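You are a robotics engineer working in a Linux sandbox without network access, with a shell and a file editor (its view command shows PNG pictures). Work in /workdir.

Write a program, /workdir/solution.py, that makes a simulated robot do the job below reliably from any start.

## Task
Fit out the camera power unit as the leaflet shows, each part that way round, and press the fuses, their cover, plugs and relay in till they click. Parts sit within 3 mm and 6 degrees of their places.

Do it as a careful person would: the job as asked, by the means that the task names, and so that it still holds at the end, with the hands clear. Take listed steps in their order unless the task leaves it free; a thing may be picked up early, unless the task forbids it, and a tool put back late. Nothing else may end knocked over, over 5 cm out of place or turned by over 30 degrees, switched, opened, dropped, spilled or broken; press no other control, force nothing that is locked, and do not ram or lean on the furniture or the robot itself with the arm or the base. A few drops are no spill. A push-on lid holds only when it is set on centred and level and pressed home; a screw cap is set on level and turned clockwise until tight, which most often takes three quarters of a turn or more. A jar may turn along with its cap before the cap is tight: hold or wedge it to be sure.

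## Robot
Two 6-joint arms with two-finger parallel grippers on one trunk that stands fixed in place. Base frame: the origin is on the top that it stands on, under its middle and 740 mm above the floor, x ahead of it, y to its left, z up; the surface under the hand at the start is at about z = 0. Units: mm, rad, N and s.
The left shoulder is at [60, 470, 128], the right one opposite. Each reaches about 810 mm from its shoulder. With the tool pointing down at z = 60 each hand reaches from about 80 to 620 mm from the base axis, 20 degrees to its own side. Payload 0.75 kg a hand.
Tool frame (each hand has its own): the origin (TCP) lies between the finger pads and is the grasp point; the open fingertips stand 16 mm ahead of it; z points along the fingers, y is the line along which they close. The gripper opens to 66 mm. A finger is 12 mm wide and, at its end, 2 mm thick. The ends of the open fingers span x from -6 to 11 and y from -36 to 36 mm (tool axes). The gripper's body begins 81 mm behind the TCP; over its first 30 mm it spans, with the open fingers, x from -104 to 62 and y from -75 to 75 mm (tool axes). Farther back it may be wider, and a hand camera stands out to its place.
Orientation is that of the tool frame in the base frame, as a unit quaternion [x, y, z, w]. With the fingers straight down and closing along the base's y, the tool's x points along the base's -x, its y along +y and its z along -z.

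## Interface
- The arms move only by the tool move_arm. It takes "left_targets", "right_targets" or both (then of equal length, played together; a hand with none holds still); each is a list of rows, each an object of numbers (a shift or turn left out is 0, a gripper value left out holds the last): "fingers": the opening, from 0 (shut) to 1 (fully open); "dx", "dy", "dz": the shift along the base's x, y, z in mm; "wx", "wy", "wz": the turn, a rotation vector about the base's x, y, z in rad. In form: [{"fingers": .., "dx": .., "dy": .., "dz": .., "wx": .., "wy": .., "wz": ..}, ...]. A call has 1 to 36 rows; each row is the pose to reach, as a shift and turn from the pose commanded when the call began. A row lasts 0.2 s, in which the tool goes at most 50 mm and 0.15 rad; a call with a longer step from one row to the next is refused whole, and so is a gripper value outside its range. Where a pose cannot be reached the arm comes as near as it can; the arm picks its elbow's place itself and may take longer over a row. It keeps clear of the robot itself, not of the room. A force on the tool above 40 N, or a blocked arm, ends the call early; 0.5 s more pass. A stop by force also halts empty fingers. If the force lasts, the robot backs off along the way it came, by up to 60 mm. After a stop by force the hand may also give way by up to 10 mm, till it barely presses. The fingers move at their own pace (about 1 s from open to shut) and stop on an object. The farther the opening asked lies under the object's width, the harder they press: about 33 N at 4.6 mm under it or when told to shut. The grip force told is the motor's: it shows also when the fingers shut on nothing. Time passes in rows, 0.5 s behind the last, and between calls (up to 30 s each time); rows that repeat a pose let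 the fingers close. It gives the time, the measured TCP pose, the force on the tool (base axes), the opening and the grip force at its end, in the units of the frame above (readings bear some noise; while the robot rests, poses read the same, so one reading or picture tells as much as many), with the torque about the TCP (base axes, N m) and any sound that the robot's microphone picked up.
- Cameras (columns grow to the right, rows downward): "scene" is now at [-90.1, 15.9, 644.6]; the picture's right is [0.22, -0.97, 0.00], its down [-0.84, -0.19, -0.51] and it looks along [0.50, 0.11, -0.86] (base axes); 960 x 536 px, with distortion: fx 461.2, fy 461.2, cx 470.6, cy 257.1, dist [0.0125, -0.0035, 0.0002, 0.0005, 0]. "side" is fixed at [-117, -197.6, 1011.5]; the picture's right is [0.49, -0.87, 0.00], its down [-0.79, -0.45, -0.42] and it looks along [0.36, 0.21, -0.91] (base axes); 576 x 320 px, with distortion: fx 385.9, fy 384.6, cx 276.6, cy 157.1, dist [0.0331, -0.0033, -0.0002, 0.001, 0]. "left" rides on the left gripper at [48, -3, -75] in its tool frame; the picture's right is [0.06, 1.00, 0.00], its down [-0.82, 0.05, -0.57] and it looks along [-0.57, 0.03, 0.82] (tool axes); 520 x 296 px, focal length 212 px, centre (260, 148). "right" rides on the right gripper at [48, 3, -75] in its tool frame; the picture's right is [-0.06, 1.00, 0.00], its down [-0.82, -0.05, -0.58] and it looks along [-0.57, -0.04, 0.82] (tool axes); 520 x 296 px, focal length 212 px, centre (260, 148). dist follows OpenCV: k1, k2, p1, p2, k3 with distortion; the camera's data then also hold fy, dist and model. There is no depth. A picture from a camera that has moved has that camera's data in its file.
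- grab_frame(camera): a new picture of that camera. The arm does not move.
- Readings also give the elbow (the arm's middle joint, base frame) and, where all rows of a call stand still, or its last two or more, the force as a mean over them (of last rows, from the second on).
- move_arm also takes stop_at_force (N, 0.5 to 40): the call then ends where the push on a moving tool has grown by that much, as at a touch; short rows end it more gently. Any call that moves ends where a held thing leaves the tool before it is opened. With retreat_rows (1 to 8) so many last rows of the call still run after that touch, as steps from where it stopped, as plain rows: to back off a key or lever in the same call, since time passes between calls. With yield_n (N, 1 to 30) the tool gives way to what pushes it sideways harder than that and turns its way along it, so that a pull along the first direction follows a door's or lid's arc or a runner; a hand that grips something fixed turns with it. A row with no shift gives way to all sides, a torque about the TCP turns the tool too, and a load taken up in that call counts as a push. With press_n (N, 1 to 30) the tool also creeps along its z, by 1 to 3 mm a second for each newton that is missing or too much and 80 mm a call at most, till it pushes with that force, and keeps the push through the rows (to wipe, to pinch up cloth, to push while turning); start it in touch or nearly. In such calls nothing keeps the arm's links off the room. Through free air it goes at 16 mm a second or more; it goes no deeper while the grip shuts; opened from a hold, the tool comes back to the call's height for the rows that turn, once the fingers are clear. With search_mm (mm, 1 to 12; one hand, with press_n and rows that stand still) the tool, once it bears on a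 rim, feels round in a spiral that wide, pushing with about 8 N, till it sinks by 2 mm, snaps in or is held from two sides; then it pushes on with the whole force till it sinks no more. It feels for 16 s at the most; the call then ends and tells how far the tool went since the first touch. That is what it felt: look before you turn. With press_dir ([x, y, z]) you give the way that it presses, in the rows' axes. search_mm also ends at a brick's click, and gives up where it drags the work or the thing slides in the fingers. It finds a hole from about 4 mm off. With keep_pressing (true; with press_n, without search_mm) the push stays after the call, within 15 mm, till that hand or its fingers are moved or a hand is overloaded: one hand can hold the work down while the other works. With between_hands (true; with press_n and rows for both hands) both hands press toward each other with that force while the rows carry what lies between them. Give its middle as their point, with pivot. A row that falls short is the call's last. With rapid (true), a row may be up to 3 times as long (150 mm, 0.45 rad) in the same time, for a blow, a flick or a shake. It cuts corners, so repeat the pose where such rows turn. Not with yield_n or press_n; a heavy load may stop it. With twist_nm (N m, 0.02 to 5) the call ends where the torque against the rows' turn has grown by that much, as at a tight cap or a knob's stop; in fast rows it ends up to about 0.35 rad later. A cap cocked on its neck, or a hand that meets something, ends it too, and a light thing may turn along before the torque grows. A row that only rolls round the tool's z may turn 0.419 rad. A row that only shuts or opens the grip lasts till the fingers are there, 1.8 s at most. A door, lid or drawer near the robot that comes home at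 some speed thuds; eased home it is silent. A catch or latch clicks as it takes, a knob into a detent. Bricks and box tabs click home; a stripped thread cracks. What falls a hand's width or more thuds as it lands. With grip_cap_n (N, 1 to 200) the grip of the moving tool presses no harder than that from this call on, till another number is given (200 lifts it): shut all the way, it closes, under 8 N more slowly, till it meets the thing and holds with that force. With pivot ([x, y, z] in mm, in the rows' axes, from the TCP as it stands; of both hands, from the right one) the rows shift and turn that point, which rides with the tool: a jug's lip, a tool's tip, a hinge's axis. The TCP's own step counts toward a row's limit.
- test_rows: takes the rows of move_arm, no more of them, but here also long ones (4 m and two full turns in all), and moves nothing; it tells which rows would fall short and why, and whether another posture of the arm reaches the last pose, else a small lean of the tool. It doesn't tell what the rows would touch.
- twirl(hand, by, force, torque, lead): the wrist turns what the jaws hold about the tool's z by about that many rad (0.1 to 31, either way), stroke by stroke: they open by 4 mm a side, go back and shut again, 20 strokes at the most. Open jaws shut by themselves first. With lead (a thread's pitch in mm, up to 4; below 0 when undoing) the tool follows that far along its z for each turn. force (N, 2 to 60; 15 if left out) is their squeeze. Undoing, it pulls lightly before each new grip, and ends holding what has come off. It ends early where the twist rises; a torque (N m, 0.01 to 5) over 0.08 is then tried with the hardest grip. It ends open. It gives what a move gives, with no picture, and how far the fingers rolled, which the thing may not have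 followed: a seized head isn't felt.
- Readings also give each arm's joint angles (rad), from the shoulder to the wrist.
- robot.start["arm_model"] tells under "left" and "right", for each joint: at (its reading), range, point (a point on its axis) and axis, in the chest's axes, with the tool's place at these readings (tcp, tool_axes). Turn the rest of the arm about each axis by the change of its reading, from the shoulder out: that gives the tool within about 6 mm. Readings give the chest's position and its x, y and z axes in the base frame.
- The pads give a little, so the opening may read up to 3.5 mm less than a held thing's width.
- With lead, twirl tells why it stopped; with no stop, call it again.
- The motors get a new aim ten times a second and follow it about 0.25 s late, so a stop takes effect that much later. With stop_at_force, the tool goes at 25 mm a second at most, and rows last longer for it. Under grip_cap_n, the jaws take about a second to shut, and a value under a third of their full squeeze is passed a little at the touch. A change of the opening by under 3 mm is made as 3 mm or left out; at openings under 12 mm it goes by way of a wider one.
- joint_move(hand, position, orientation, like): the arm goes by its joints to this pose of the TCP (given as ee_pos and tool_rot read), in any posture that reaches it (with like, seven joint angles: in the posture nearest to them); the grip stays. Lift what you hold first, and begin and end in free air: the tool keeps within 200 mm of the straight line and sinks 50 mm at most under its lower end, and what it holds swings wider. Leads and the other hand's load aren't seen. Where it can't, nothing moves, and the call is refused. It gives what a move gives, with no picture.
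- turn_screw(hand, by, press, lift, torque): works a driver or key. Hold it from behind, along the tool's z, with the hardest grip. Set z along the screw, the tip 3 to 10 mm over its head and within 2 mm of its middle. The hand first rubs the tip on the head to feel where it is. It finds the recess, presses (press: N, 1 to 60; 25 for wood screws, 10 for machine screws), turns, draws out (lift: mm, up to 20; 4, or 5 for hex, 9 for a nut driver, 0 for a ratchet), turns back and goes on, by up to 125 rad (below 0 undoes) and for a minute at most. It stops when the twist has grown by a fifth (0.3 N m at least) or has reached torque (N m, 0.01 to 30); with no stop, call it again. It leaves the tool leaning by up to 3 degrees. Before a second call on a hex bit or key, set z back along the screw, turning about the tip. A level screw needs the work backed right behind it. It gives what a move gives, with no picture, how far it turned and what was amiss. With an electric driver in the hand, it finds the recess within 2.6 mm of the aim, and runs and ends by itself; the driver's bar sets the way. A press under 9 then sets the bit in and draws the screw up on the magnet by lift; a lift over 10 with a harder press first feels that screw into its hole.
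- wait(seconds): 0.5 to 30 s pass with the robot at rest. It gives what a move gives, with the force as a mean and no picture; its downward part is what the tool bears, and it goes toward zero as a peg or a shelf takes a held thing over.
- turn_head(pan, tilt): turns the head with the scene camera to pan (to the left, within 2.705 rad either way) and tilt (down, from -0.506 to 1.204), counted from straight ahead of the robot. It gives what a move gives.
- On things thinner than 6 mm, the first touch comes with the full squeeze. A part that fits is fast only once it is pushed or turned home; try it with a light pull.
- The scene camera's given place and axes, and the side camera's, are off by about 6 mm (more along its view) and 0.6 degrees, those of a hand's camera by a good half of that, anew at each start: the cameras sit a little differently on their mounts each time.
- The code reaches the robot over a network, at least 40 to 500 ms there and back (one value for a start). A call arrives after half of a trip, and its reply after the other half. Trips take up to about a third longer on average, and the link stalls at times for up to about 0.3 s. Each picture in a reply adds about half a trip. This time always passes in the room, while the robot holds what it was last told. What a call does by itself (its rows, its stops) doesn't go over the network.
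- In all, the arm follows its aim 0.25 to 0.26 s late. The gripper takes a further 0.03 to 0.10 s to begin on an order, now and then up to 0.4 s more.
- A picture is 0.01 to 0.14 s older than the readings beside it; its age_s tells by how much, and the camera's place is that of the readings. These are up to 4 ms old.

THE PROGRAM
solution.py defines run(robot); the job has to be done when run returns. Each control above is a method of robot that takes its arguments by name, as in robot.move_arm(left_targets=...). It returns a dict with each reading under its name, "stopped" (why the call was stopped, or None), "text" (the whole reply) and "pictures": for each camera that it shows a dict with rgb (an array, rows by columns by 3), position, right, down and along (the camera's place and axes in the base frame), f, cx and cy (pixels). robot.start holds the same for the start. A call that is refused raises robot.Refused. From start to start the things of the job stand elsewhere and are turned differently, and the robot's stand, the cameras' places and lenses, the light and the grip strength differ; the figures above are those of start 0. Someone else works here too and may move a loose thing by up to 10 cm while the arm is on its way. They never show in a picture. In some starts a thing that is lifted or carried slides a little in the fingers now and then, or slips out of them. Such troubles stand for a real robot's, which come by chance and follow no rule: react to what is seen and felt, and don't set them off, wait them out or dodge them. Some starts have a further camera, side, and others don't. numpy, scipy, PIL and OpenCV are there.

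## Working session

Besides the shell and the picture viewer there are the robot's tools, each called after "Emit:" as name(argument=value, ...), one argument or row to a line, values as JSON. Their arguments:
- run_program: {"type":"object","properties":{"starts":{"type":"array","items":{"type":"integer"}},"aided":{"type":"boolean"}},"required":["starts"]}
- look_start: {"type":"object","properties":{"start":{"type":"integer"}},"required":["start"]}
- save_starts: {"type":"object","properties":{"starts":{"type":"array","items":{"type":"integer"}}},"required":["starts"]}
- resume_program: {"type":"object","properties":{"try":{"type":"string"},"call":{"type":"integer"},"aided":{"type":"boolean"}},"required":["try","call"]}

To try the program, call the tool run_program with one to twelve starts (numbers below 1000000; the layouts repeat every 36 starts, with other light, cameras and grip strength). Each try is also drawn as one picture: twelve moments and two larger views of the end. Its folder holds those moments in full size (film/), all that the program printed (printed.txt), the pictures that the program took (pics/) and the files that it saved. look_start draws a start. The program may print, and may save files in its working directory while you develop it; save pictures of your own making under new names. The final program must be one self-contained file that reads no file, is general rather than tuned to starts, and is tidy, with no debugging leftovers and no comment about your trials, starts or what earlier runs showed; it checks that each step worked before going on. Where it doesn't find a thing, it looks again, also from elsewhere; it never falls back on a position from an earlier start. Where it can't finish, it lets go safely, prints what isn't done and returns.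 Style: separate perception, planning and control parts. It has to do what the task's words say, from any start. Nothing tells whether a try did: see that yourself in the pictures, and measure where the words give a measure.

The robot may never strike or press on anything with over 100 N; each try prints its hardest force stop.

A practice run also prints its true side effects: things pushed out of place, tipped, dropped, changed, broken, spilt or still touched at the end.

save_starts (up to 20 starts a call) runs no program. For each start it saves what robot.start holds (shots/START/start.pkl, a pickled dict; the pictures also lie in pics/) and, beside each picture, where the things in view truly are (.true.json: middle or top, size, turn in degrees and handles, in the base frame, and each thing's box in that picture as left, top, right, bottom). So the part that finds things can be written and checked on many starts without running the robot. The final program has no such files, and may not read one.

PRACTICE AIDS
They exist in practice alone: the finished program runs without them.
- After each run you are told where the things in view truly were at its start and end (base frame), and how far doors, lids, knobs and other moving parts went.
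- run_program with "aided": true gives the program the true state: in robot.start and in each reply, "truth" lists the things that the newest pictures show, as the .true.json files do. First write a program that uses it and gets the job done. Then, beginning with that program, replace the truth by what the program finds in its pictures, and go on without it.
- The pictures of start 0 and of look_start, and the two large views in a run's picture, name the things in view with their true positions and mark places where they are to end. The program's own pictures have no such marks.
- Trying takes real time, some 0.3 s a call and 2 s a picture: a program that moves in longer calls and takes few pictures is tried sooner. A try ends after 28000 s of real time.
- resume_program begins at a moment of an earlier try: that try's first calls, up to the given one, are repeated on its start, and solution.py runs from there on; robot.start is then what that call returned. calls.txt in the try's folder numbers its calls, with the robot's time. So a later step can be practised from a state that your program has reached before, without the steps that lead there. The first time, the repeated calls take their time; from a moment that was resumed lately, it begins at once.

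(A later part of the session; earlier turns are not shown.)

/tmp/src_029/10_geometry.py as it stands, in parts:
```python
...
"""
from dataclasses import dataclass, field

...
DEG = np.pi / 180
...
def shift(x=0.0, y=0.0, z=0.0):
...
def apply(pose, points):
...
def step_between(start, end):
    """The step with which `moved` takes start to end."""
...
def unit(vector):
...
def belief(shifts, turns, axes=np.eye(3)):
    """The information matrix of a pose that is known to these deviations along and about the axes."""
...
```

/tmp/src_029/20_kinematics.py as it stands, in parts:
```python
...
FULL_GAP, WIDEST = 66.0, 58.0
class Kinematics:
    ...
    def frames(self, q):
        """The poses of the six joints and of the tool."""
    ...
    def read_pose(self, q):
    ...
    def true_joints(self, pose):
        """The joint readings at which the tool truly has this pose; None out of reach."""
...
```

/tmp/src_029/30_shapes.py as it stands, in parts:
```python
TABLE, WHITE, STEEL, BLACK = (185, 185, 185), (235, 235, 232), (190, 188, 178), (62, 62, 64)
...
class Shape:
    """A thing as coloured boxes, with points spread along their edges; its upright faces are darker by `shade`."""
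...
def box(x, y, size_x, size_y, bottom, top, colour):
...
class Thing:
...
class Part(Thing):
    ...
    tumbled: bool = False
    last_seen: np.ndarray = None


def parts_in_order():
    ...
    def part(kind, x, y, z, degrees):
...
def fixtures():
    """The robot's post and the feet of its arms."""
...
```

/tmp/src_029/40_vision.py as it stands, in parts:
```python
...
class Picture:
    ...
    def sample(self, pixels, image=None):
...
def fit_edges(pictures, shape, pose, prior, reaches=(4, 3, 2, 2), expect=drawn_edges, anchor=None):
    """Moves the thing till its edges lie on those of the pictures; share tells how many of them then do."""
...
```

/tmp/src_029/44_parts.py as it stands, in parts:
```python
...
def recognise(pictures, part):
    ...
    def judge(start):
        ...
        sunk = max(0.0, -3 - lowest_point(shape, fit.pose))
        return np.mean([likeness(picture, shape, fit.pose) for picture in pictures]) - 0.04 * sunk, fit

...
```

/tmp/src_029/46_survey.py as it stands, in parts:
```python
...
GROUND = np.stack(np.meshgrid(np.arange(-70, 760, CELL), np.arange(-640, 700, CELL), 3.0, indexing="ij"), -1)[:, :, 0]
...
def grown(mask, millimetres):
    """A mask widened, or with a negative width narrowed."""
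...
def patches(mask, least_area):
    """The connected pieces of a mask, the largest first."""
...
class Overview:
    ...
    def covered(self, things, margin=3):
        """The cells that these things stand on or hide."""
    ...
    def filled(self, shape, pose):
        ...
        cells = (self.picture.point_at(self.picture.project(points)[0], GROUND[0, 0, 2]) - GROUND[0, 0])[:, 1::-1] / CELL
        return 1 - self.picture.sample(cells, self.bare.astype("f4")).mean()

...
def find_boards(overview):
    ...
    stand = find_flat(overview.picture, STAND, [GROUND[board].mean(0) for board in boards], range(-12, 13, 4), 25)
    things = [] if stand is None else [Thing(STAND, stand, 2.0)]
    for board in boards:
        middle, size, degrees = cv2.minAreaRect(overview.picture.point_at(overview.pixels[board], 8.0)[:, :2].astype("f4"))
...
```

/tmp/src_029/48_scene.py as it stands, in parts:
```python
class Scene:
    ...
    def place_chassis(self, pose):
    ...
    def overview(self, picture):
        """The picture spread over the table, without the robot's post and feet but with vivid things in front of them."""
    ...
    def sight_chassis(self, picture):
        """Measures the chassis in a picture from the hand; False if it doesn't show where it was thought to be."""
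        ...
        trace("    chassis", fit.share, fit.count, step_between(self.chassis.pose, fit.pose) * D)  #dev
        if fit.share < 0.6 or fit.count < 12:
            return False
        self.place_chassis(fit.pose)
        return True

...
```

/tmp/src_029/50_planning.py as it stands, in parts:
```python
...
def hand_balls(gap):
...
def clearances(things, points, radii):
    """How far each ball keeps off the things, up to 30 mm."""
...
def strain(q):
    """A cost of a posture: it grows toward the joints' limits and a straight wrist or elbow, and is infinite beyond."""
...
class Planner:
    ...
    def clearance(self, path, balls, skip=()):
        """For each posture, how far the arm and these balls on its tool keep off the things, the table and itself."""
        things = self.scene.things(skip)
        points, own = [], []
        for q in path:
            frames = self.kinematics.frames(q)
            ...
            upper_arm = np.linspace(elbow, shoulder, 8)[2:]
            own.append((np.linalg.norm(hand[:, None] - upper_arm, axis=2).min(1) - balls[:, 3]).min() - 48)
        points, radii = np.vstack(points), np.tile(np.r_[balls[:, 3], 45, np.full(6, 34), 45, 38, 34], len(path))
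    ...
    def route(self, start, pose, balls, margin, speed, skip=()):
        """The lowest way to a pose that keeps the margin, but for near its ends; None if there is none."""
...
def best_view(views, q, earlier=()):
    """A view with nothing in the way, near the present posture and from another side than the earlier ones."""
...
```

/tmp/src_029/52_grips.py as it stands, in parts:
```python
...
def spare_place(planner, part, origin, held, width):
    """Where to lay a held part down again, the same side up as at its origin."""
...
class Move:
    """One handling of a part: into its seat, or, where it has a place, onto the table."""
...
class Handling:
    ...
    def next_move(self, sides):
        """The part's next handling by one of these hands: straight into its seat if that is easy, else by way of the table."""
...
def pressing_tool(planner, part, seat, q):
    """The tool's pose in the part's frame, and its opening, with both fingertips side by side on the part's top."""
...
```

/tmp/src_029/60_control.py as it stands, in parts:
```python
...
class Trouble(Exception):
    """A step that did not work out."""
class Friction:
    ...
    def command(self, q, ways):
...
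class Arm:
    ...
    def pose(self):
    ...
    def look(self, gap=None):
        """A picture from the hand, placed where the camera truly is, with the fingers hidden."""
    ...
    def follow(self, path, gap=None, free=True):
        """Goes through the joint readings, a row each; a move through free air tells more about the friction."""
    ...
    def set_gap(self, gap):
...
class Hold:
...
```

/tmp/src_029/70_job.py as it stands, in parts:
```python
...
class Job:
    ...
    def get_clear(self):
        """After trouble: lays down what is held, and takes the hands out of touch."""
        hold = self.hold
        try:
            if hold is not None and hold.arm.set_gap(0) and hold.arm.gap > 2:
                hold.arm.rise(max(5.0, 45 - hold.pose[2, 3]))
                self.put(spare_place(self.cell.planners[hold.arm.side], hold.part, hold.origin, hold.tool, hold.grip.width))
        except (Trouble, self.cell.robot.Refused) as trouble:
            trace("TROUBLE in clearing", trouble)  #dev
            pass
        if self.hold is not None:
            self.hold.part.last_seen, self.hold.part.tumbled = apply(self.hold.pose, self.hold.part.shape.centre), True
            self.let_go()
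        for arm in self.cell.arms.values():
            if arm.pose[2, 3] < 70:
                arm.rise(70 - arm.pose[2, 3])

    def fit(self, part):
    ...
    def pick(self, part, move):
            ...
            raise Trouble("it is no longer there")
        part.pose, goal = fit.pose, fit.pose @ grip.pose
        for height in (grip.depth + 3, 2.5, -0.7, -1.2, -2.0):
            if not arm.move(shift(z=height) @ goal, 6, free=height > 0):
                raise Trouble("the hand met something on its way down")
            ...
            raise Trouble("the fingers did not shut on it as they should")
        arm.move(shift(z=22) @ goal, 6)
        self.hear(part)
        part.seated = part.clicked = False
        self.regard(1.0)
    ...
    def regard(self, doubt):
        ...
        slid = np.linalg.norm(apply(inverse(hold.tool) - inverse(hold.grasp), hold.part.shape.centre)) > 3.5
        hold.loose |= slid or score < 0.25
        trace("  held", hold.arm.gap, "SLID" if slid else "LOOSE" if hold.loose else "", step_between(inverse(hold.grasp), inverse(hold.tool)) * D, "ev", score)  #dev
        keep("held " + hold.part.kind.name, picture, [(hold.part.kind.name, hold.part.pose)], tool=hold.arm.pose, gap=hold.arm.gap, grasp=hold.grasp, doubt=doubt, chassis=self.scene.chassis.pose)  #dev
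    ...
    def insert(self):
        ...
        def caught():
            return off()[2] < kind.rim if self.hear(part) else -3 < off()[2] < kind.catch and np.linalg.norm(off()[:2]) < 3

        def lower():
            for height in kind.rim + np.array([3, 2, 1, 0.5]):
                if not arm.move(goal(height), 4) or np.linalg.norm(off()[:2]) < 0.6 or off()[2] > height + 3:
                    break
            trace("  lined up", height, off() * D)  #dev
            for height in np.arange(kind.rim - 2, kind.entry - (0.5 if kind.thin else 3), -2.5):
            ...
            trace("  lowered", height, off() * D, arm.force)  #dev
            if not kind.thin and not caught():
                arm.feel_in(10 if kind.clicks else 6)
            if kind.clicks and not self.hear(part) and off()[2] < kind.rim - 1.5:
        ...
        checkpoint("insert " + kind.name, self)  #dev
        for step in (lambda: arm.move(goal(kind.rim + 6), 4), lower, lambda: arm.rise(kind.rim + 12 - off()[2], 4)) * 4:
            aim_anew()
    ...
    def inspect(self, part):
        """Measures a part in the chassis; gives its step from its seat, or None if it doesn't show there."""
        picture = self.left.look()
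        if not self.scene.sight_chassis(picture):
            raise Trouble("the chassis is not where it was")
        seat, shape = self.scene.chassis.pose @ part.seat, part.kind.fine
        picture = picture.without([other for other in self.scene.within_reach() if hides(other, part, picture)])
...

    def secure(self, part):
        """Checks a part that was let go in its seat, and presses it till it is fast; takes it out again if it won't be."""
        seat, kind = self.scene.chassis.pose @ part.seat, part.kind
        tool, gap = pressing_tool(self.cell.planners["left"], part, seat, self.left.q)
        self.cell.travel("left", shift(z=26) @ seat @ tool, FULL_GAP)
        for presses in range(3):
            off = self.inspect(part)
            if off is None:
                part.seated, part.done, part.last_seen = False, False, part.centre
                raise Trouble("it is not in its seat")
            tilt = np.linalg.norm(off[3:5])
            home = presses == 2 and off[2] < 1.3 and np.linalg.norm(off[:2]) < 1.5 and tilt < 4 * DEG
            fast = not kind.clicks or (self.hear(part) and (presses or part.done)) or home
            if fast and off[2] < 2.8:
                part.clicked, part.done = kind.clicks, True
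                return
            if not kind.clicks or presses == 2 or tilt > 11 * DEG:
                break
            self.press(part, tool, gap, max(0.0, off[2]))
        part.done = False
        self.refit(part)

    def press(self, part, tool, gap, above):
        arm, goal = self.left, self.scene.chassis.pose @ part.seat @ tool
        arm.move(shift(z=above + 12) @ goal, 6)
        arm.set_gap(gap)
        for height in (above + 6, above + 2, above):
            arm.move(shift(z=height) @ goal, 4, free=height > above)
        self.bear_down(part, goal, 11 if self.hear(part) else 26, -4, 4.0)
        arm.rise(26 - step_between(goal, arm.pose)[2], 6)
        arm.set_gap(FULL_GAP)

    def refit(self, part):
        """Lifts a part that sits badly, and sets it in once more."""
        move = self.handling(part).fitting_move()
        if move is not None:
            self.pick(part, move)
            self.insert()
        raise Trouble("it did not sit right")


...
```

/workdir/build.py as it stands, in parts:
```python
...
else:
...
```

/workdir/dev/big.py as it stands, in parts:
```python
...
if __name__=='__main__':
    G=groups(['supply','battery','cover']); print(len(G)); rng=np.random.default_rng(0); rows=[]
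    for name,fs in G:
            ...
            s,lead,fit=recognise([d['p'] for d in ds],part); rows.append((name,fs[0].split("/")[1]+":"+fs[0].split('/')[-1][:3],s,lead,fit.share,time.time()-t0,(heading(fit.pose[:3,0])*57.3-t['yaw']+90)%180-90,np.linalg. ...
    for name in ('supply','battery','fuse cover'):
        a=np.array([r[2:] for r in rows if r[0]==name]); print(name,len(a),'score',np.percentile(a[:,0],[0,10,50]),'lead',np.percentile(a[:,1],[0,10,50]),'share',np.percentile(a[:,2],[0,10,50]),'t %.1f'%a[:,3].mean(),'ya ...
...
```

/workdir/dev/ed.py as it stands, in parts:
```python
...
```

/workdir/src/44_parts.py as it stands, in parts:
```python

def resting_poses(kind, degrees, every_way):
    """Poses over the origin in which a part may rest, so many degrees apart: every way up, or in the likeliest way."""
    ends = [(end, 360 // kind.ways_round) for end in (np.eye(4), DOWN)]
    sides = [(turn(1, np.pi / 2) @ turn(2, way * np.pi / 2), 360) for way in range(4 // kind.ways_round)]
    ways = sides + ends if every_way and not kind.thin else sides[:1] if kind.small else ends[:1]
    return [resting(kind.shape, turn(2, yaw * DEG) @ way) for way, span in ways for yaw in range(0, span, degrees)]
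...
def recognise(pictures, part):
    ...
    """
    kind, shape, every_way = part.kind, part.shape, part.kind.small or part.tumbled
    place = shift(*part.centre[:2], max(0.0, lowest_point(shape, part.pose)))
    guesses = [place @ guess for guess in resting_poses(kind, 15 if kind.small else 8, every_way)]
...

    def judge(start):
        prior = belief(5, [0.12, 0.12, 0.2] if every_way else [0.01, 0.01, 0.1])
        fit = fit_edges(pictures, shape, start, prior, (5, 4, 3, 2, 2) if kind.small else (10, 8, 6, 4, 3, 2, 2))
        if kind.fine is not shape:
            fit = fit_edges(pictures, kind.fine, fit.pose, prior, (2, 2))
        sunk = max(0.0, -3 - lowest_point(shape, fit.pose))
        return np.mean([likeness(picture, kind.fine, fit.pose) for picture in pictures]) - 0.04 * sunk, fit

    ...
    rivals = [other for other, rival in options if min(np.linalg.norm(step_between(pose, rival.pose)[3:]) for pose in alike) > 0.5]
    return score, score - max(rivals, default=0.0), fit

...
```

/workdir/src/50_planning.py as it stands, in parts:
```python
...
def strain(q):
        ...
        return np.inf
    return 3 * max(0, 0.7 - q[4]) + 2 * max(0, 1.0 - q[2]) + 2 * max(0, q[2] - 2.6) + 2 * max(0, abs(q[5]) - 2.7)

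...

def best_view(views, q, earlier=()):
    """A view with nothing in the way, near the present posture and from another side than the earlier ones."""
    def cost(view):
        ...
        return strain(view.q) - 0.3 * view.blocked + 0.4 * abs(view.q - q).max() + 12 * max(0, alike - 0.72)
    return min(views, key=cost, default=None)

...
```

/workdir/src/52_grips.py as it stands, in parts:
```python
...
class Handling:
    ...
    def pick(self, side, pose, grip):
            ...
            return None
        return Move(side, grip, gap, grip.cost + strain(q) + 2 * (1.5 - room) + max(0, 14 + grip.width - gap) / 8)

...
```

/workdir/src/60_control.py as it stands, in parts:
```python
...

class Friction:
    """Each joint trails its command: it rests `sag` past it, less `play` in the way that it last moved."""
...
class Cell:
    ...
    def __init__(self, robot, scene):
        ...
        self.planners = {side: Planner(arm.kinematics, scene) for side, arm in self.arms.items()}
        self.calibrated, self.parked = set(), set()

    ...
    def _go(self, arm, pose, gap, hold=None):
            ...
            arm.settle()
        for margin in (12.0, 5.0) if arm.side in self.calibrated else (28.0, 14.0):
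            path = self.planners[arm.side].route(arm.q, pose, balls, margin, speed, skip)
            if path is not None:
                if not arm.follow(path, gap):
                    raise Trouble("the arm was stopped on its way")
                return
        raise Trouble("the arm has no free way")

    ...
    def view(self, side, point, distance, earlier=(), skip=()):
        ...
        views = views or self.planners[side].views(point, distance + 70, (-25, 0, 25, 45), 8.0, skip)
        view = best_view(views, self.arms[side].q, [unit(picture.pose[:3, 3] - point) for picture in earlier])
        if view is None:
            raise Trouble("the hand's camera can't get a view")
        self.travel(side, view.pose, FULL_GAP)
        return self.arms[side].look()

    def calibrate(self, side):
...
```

```bash
cat /tmp/bash_jobs.1000/075661555458/stdout /tmp/bash_jobs.1000/075661555458/stderr
```

```text
106
supply 80 score [0.53 0.58 0.69] lead [0.   0.04 0.11] share [0.8  0.86 0.93] t 8.7 yaw 1.9
    [('028_start13:040', 0.53, 0.92, 0.8), ('028_start13:040', 0.53, 0.92, 0.8), ('028_start13:068', 0.53, 0.94, 0.8), ('028_start13:068', 0.53, 0.94, 0.8), ('029_start15:003', 0.53, 0.8, 5.7)]
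battery 58 score [0.53 0.54 0.64] lead [0.18 0.2  0.25] share [0.62 0.66 0.74] t 1.1 yaw 1.2
    [('029_start2:017', 0.53, 0.74, 0.0), ('029_start2:017', 0.53, 0.74, 0.0), ('028_start2:012', 0.53, 0.7, 1.5), ('028_start2:012', 0.53, 0.7, 1.5), ('024_start2:012', 0.53, 0.77, 0.1)]
fuse cover 34 score [0.45 0.48 0.66] lead [0.42 0.46 0.62] share [0.5  0.51 0.81] t 0.6 yaw 1.7
    [('028_start2:163', 0.45, 0.51, 0.0), ('028_start2:163', 0.45, 0.51, 0.0), ('029_start2:114', 0.45, 0.51, 0.0), ('029_start2:114', 0.45, 0.51, 0.1), ('029_start9:096', 0.56, 0.69, 0.0)]

real	13m0.245s
user	12m23.295s
sys	0m29.963s
```

```bash
cd /workdir && cat > /tmp/e.py <<'E'
import sys; sys.path.insert(0,'dev')
from ed import sub
sub('44_parts.py','''        if kind.fine is not shape:
            fit = fit_edges(pictures, kind.fine, fit.pose, prior, (2, 2))
''','')
sub('44_parts.py','likeness(picture, kind.fine, fit.pose)','likeness(picture, shape, fit.pose)')
E
python3 /tmp/e.py; sed -i "s/G=groups(\['supply','battery','cover'\])/G=groups(sys.argv[1:] or ['supply','battery','cover'])/; s/for name in ('supply','battery','fuse cover'):/for name in sorted({r[0] for r in rows}):/" dev/big.py; time python3 dev/big.py supply
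```

```text
49
supply 80 score [0.23 0.35 0.44] lead [0.07 0.13 0.2 ] share [0.42 0.61 0.7 ] t 1.2 yaw 2.1
    [('023_start5:003', 0.23, 0.42, 9.0), ('029_start15:003', 0.33, 0.52, 5.8), ('029_start15:003', 0.33, 0.52, 5.8), ('029_start15:007', 0.34, 0.71, 0.0), ('029_start15:007', 0.34, 0.71, 0.0)]
real	1m37.353s
user	1m36.590s
sys	0m0.323s
```

```bash
cd /workdir && cat > /tmp/e.py <<'E'
import sys; sys.path.insert(0,'dev')
from ed import sub
# recognise
sub('44_parts.py','''        prior = belief(5, [0.12, 0.12, 0.2] if every_way else [0.01, 0.01, 0.1])
''','')
sub('44_parts.py','''    def judge(start):
''','''    prior = belief(5, [0.12, 0.12, 0.2] if every_way else [0.01, 0.01, 0.1])

    def judge(start):
''')
sub('44_parts.py','''    return score, score - max(rivals, default=0.0), fit''','''    return score, score - max(rivals, default=0.0), fit_edges(pictures, kind.fine, fit.pose, prior, (2, 2))''')
sub('44_parts.py','''def resting_poses(kind, degrees, every_way):
    """Poses over the origin in which a part may rest, so many degrees apart: every way up, or in the likeliest way."""''',
'''def resting_poses(kind, degrees, every_way):
    """Poses over the origin in which a part may rest, so many degrees apart: every way up, or in the likeliest way."""''')
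sub('44_parts.py',"ways = sides + ends if every_way and not kind.thin else","ways = sides + ends if every_way else")
sub('44_parts.py',"part.kind.small or part.tumbled\n","part.tumbled or (part.kind.small and not part.kind.thin)\n")
sub('44_parts.py',"[0.12, 0.12, 0.2] if every_way else","[0.12, 0.12, 0.2] if kind.small or part.tumbled else")
# survey
sub('46_survey.py',"return 1 - self.picture.sample(cells, self.bare.astype(\"f4\")).mean()","return self.picture.sample(cells, (self.seen & ~self.bare).astype(\"f4\")).mean()")
sub('46_survey.py','''    things = []
    for patch in patches(grown(grown(other, 14), -14), 900):''','''    vivid = overview.seen & (np.linalg.norm(overview.tone[..., 1:], axis=2) > 0.35) & ~overview.covered(known, 5) & ~grown(other, 6)
    things = [Thing(Shape(box(*GROUND[patch].mean(0)[:2], 22, 22, 0, 10, BLACK)), np.eye(4), 2.0) for patch in patches(vivid, 80)]
    for patch in patches(grown(grown(other, 14), -14), 900):''')
# scene
sub('48_scene.py','''        if fit.share < 0.6 or fit.count < 12:
            return False
        self.place_chassis(fit.pose)
        return True''','''        if fit.share >= 0.6:
            self.place_chassis(fit.pose)
        return fit.share >= 0.6''')
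# planning
sub('50_planning.py',"+ 2 * max(0, abs(q[5]) - 2.7)","+ 2 * np.maximum(0, abs(q[[0, 5]]) - (2.1, 2.7)).sum()")
sub('50_planning.py','''def best_view(views, q, earlier=()):
    """A view with nothing in the way, near the present posture and from another side than the earlier ones."""''','''def ranked(views, q, earlier=()):
    """First the views with nothing in the way, near the present posture and from another side than the earlier ones."""''')
sub('50_planning.py',"    return min(views, key=cost, default=None)","    return sorted(views, key=cost)")
sub('30_shapes.py',"    last_seen: np.ndarray = None\n","    last_seen: np.ndarray = None\n    failed_picks: list = field(default_factory=list)\n")
sub('52_grips.py','''        return Move(side, grip, gap, grip.cost + strain(q) + 2 * (1.5 - room) + max(0, 14 + grip.width - gap) / 8)''',
'''        failures = sum(np.linalg.norm(step_between(tool, pose @ grip.pose) * [1, 1, 1, 60, 60, 60]) < 12 for tool in self.part.failed_picks)
        return Move(side, grip, gap, grip.cost + strain(q) + 2 * (1.5 - room) + max(0, 14 + grip.width - gap) / 8 + 3 * failures)''')
# control
sub('60_control.py','''        for margin in (12.0, 5.0) if arm.side in self.calibrated else (28.0, 14.0):
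            path = self.planners[arm.side].route(arm.q, pose, balls, margin, speed, skip)
            if path is not None:
                if not arm.follow(path, gap):
                    raise Trouble("the arm was stopped on its way")
                return
        raise Trouble("the arm has no free way")''','''        planner, back = self.planners[arm.side], self.ways_back.get(arm.side, [])
        retreat = back if back and abs(back[0] - arm.q).max() < 0.1 and planner.clearance(back, balls, skip).min() > 0 else []
        for first in ([], retreat) if retreat else ([],):
            for margin in (12.0, 5.0) if arm.side in self.calibrated else (28.0, 14.0):
                path = planner.route(first[-1] if first else arm.q, pose, balls, margin, speed, skip)
                if path is not None:
                    self.ways_back[arm.side] = path[::-1] + [first[-1] if first else arm.q]
                    if not arm.follow(first + path, gap):
                        raise Trouble("the arm was stopped on its way")
                    return
        raise NoWay("the arm has no free way")''')
sub('60_control.py','''class Friction:''','''class NoWay(Trouble):
    """A move that was not begun, as no way was found for it."""


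class Friction:''')
sub('60_control.py',"self.calibrated, self.parked = set(), set()","self.calibrated, self.parked, self.ways_back = set(), set(), {}")
sub('60_control.py','''        view = best_view(views, self.arms[side].q, [unit(picture.pose[:3, 3] - point) for picture in earlier])
        if view is None:
            raise Trouble("the hand's camera can't get a view")
        self.travel(side, view.pose, FULL_GAP)
        return self.arms[side].look()''','''        for view in ranked(views, self.arms[side].q, [unit(picture.pose[:3, 3] - point) for picture in earlier])[:4]:
            with suppress(NoWay):
                self.travel(side, view.pose, FULL_GAP)
                return self.arms[side].look()
        raise Trouble("the hand's camera can't get a view")''')
sub('60_control.py','''            self.travel(side, view.pose, FULL_GAP)
            picture = arm.look()
            shots.append((arm.q, picture))''','''            with suppress(NoWay):
                self.travel(side, view.pose, FULL_GAP)
                picture = arm.look()
                shots.append((arm.q, picture))''')
sub('10_geometry.py',"from dataclasses import","from contextlib import suppress\nfrom dataclasses import")
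E
python3 /tmp/e.py; cat > dev/t1.py <<'E'
from p1 import *
VERBOSE[0]=False
j=job_at('runs/029_start6/keep/state_143.pkl'); part=j.scene.parts[2]
d=load(glob.glob('runs/029_start6/keep/036_*')[0]); part.pose=d['items'][0][1]
m=j.handling(part).next_move(['right']); print(m.grip.cost,(part.pose@m.grip.pose))
k=j.cell.arms['right'].kinematics; q=k.true_joints(part.pose@m.grip.pose); R=k.read_pose(j.cell.arms['right'].friction.command(q,0)); print(R)
b=hand_balls(m.gap)
for T in (part.pose@m.grip.pose,R):
    c=clearances(j.scene.fixtures[:1],apply(T,b[:,:3]),b[:,3]); print(c.min(),b[c.argmin()],apply(T,b[c.argmin(),:3]))
E
ls runs/029_start6/keep/03[3-7]*; python3 dev/t1.py
```

```text
runs/029_start6/keep/033_look_purple_fuse.pkl
runs/029_start6/keep/034_look_purple_fuse.pkl
runs/029_start6/keep/035_look_purple_fuse.pkl
runs/029_start6/keep/036_look_purple_fuse.pkl
runs/029_start6/keep/037_above_purple_fuse.pkl
0.0 [[  1.    -0.07   0.02  71.33]
 [ -0.07  -1.    -0.02 -80.18]
 [  0.02   0.02  -1.    16.95]
 [  0.     0.     0.     1.  ]]
[[  1.    -0.09   0.01  55.47]
 [ -0.09  -0.99   0.05 -66.41]
 [  0.01  -0.05  -1.    27.79]
 [  0.     0.     0.     1.  ]]
4.588688381108511 [-25.89 -50.61 -52.     4.08] [ 48.06 -26.77  67.35]
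-3.479080347070446 [-27.   -55.27 -67.     4.98] [ 32.5  -12.23  97.14]
```

```bash
cd /workdir && cat > /tmp/e.py <<'E'
import sys; sys.path.insert(0,'dev')
from ed import sub
sub('50_planning.py','''        """For each posture, how far the arm and these balls on its tool keep off the things, the table and itself."""''',
'''        """For each posture, how far the arm and these balls on its tool keep off the things, the table and itself.

        The robot keeps clear of its post by its own readings, so there the hand is also counted where it is read.
        """''')
sub('50_planning.py','''            own.append((np.linalg.norm(hand[:, None] - upper_arm, axis=2).min(1) - balls[:, 3]).min() - 48)''',
'''            own.append(min((np.linalg.norm(hand[:, None] - upper_arm, axis=2).min(1) - balls[:, 3]).min() - 48,
                           clearances(self.scene.fixtures[:1], apply(frames[-1], balls[:, :3]), balls[:, 3]).min() - 2))''')
# job
sub('70_job.py','''        hold = self.hold
        try:
            if hold is not None and hold.arm.set_gap(0) and hold.arm.gap > 2:
                hold.arm.rise(max(5.0, 45 - hold.pose[2, 3]))
                self.put(spare_place(self.cell.planners[hold.arm.side], hold.part, hold.origin, hold.tool, hold.grip.width))
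        except (Trouble, self.cell.robot.Refused) as trouble:
            trace("TROUBLE in clearing", trouble)  #dev
            pass
        if self.hold is not None:
            self.hold.part.last_seen, self.hold.part.tumbled = apply(self.hold.pose, self.hold.part.shape.centre), True
            self.let_go()
''','''        hold = self.hold
        if hold is not None:
            part = hold.part
            part.tumbled |= part.kind.thin
            with suppress(Trouble, self.cell.robot.Refused):
                if not self.hear(part) and hold.arm.set_gap(0) and hold.arm.gap > 2:
                    hold.arm.rise(max(5.0, 45 - hold.pose[2, 3]))
                    self.put(spare_place(self.cell.planners[hold.arm.side], part, hold.origin, hold.tool, hold.grip.width))
        if self.hold is not None:
            part.pose, part.tumbled = hold.pose, True
            part.last_seen = part.centre
            part.seated = np.linalg.norm((part.centre - apply(self.scene.chassis.pose @ part.seat, part.shape.centre))[:2]) < 8
            trace("  lost", part.centre, part.seated)  #dev
            self.let_go()
''')
sub('70_job.py','''        part.pose, goal = fit.pose, fit.pose @ grip.pose
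''','''        part.pose, goal = fit.pose, fit.pose @ grip.pose
        part.failed_picks.append(goal)
''')
sub('70_job.py','''        arm.move(shift(z=22) @ goal, 6)
        self.hear(part)
''','''        part.failed_picks.pop()
        arm.move(shift(z=22) @ goal, 6)
        self.hear(part)
''')
sub('70_job.py','''        hold.loose |= slid or score < 0.25
''','''        hold.loose |= score < (0.25 if not slid else 1.0 if hold.part.kind.small else 0.45)
''')
sub('70_job.py','''        def lower():
            for height in kind.rim + np.array([3, 2, 1, 0.5]):
                if not arm.move(goal(height), 4) or np.linalg.norm(off()[:2]) < 0.6 or off()[2] > height + 3:
                    break
''','''        def hover(height):
            if not arm.move(goal(kind.rim + height), 4) or off()[2] > kind.rim + height + 6:
                raise Trouble("something is in its way")

        def lower():
            for height in (3, 2, 1, 0.5):
                hover(height)
                if np.linalg.norm(off()[:2]) < 0.6 or off()[2] > kind.rim + height + 3:
                    break
''')
sub('70_job.py','''            if not kind.thin and not caught():
                arm.feel_in''','''            if not kind.thin and not caught() and off()[2] < kind.rim + 4:
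                arm.feel_in''')
sub('70_job.py','''        for step in (lambda: arm.move(goal(kind.rim + 6), 4), lower, lambda: arm.rise(kind.rim + 12 - off()[2], 4)) * 4:''',
'''        for step in (lambda: hover(6), lower, lambda: arm.rise(kind.rim + 12 - off()[2], 4)) * 4:''')
sub('70_job.py','''return off()[2] < kind.rim if self.hear(part) else -3 < off()[2] < kind.catch and np.linalg.norm(off()[:2]) < 3''',
'''return off()[2] < kind.rim if self.hear(part) else -6 < off()[2] < kind.catch and np.linalg.norm(off()[:2]) < 3''')
s=open('src/70_job.py').read()
a=s.index('    def secure(self'); b=s.index('    def refit(')
s=s[:a]+'''    def secure(self, part):
        """Checks a part that was let go in its seat, and presses it till it is fast; takes it out again if it won't be.

        Its height is taken from a picture and, after a press, from where the fingertips met it.
        """
        seat, kind, felt = self.scene.chassis.pose @ part.seat, part.kind, np.inf
        tool, gap = pressing_tool(self.cell.planners["left"], part, seat, self.left.q)
        self.cell.travel("left", shift(z=26) @ seat @ tool, FULL_GAP)
        for presses in range(4):
            off, clicked = self.inspect(part), self.hear(part)
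            if (off is None) + (felt < -3.5) + (not clicked) > 1:
                part.seated, part.clicked, part.done, part.last_seen = False, False, False, part.centre
                raise Trouble("it is not in its seat")
            low, tilt = off is not None and off[2] < 2.8, 0.0 if clicked else np.linalg.norm(off[3:5])
            if clicked:
                home = felt < 1.8 or (low and (presses or part.done))
            else:
                home = low if not kind.clicks else presses > 1 and felt < 1.0 and np.linalg.norm(off[:2]) < 2 and tilt < 5 * DEG
            if home:
                part.clicked, part.done = kind.clicks, True
                return
            if not kind.clicks or tilt > 11 * DEG or presses > 1 + clicked:
                break
            felt = self.press(part, tool, gap, 0.0 if off is None else max(0.0, off[2]), 11 if clicked and presses < 2 else 26)
        part.done = False
        self.refit(part)

    def press(self, part, tool, gap, above, force):
        """Presses on a part's top with the fingertips; gives how far above its seat they found it."""
        arm, goal = self.left, self.scene.chassis.pose @ part.seat @ tool
        arm.move(shift(z=above + 12) @ goal, 6)
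        arm.set_gap(gap)
        for height in (above + 6, above + 2, above):
            arm.move(shift(z=height) @ goal, 4, free=height > above)
        self.bear_down(part, goal, force, -4, 4.0)
        felt = step_between(goal, arm.pose)[2]
        arm.rise(26 - felt, 6)
        arm.set_gap(FULL_GAP)
        return felt

'''+s[b:]
open('src/70_job.py','w').write(s)
sub('70_job.py','''        picture = self.left.look()
        if not self.scene.sight_chassis(picture):
            raise Trouble("the chassis is not where it was")
''','''        picture = self.left.look()
        if not self.scene.sight_chassis(picture):
            raise Trouble("the chassis is not where it was")
''')
E
python3 /tmp/e.py; python3 dev/t1.py
```

```text
0.6 [[ -0.97   0.07  -0.24  81.49]
 [  0.07   1.    -0.   -80.89]
 [  0.24  -0.02  -0.97  17.28]
 [  0.     0.     0.     1.  ]]
[[ -0.97   0.1   -0.23  68.82]
 [  0.09   0.99   0.06 -67.12]
 [  0.24   0.04  -0.97  27.77]
 [  0.     0.     0.     1.  ]]
23.48646841946649 [ 23.26  42.39 -39.     3.3 ] [ 71.29 -36.79  59.83]
11.585230018654997 [ 14.76  32.66 -17.     1.98] [ 61.67 -34.48  49.16]
```

```bash
cd /workdir && python3 - <<'E'
import sys; sys.path.insert(0,'dev')
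from ed import sub
sub('70_job.py','self.cell.travel("left", shift(z=26) @ seat @ tool, FULL_GAP)','self.cell.travel("left", shift(z=26 if kind.clicks else 45) @ seat @ tool, FULL_GAP)')
E
cat > dev/e30.py <<'E'
import os
_S=int(os.getcwd().split('_start')[-1])
def run(robot):
    robot=Counted(robot); job=Job(robot); rng=np.random.default_rng(_S); sc=job.scene; drops=[]
    real=job.insert; secure=job.secure
    first={0:0,1:2,2:2,3:7}[_S%4]
    order=list(range(12)) if first else [0,1,11,7,2,8,3]
    def drop():
        hold=job.hold; part=hold.part; arm=job.left; pl=job.cell.planners['left']; C=sc.chassis.pose
        way=best_seat(pl,part,C,hold.tool,hold.grip.width)[0] or 0
        goal=shift(z=part.kind.rim+14)@seats_of(part,C)[way]@hold.tool
        balls=np.vstack([hand_balls(arm.gap),load_balls(part.shape,hold.tool)])
        path=pl.route(arm.q,goal,balls,12,24,[part]) or []
        far=lambda c: all(np.linalg.norm((c-d)[:2])>r+part.shape.size.max()/2+8 for d,r in drops)
        cs=[apply(arm.kinematics.true_pose(q)@inverse(hold.tool),part.shape.centre) for q in path]
        ok=[i for i,c in enumerate(cs) if np.all(abs(apply(inverse(C),c)[:2])<(100,125)) and far(c) and np.linalg.norm((c-cs[-1])[:2])>6]
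        if ok and rng.random()<0.6: arm.follow(path[:rng.choice(ok)+1])
        else:
            for k in range(200):
                c=apply(C,[rng.uniform(-95,95 if part.kind.small else 60),rng.uniform(-120,120),0])
                T=shift(*c[:2],55)@turn(2,rng.normal(0,.5))@turn(0,rng.normal(0,.3)*part.kind.small)@make_pose(rotation=(goal@inverse(hold.tool))[:3,:3])@hold.tool
                while pl.posture(T) is not None and pl.clearance([pl.posture(T)],balls,[part])[0]<12 and T[2,3]<160: T=shift(z=8)@T
                if far(c) and pl.posture(T) is not None and T[2,3]<160: break
            job.cell.travel('left',T,None,hold)
        at=apply(hold.pose,part.shape.centre); arm.set_gap(min(66,hold.grip.width+14)); job.hold=None; arm.rise(30)
        part.seated=part.done=True; part.pose=shift(0,0,-300)
        job.cell.survey(); n0=_N[0]
        ts=[t for t in robot.truth if t['name']==NAMES.get(part.kind.name,part.kind.name) and all(np.linalg.norm(np.array(t['centre'])[:2]-d[:2])>12 for d,r in drops)]
        ch=robot.chassis[0]; CT=shift(*ch['centre'][:2])@turn(2,ch['yaw']*DEG+np.pi/2); F=sc.chassis.pose@inverse(CT)
        t=min(ts,key=lambda t:np.linalg.norm(apply(F,t['centre'])-at),default=None)
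        if t is None: trace('DROP unseen'); sc.first_tones=None; return
        c=apply(F,t['centre']); drops.append((c,part.shape.size.max()/2))
        part.pose=shift(*c)@turn(2,t['yaw']*DEG)@shift(*-part.shape.centre); pics=[]; aim=c+rng.normal(0,5,3)
        trace('DROP',part.kind.name,apply(inverse(CT),t['centre']),'tilt',t['tilt'],'from',at)
        sc.first_tones=None
        try:
            for k in range(3): pics.append(job.cell.view('left',aim,145 if part.kind.small else 205,pics,[part]))
        except Trouble: pass
        for p in pics: keep('fallen '+part.kind.name,p,[(part.kind.name,part.pose)],chassis=sc.chassis.pose,frame=F,true=t,survey=n0,at=at,aim=aim,seated=[(q.kind.name,q.pose) for q in sc.parts[:first]])
    for i in order:
        part=sc.parts[i]
        job.insert,job.secure=(real,secure) if i<first else (drop,lambda part:None)
        if not job.attempt(job.fit,part) and i<first: break
    job.finish()
E
python3 build.py dev/e30.py && python3 -c "import ast;ast.parse(open('solution.py').read())"; rm -rf runs/00[3-9]_* runs/01*_start*/pics runs/02[0-2]_*/pics; df -h /workdir | tail -1
```

```text
2402 lines
/dev/vda        252G   12G   70G  14% /
```

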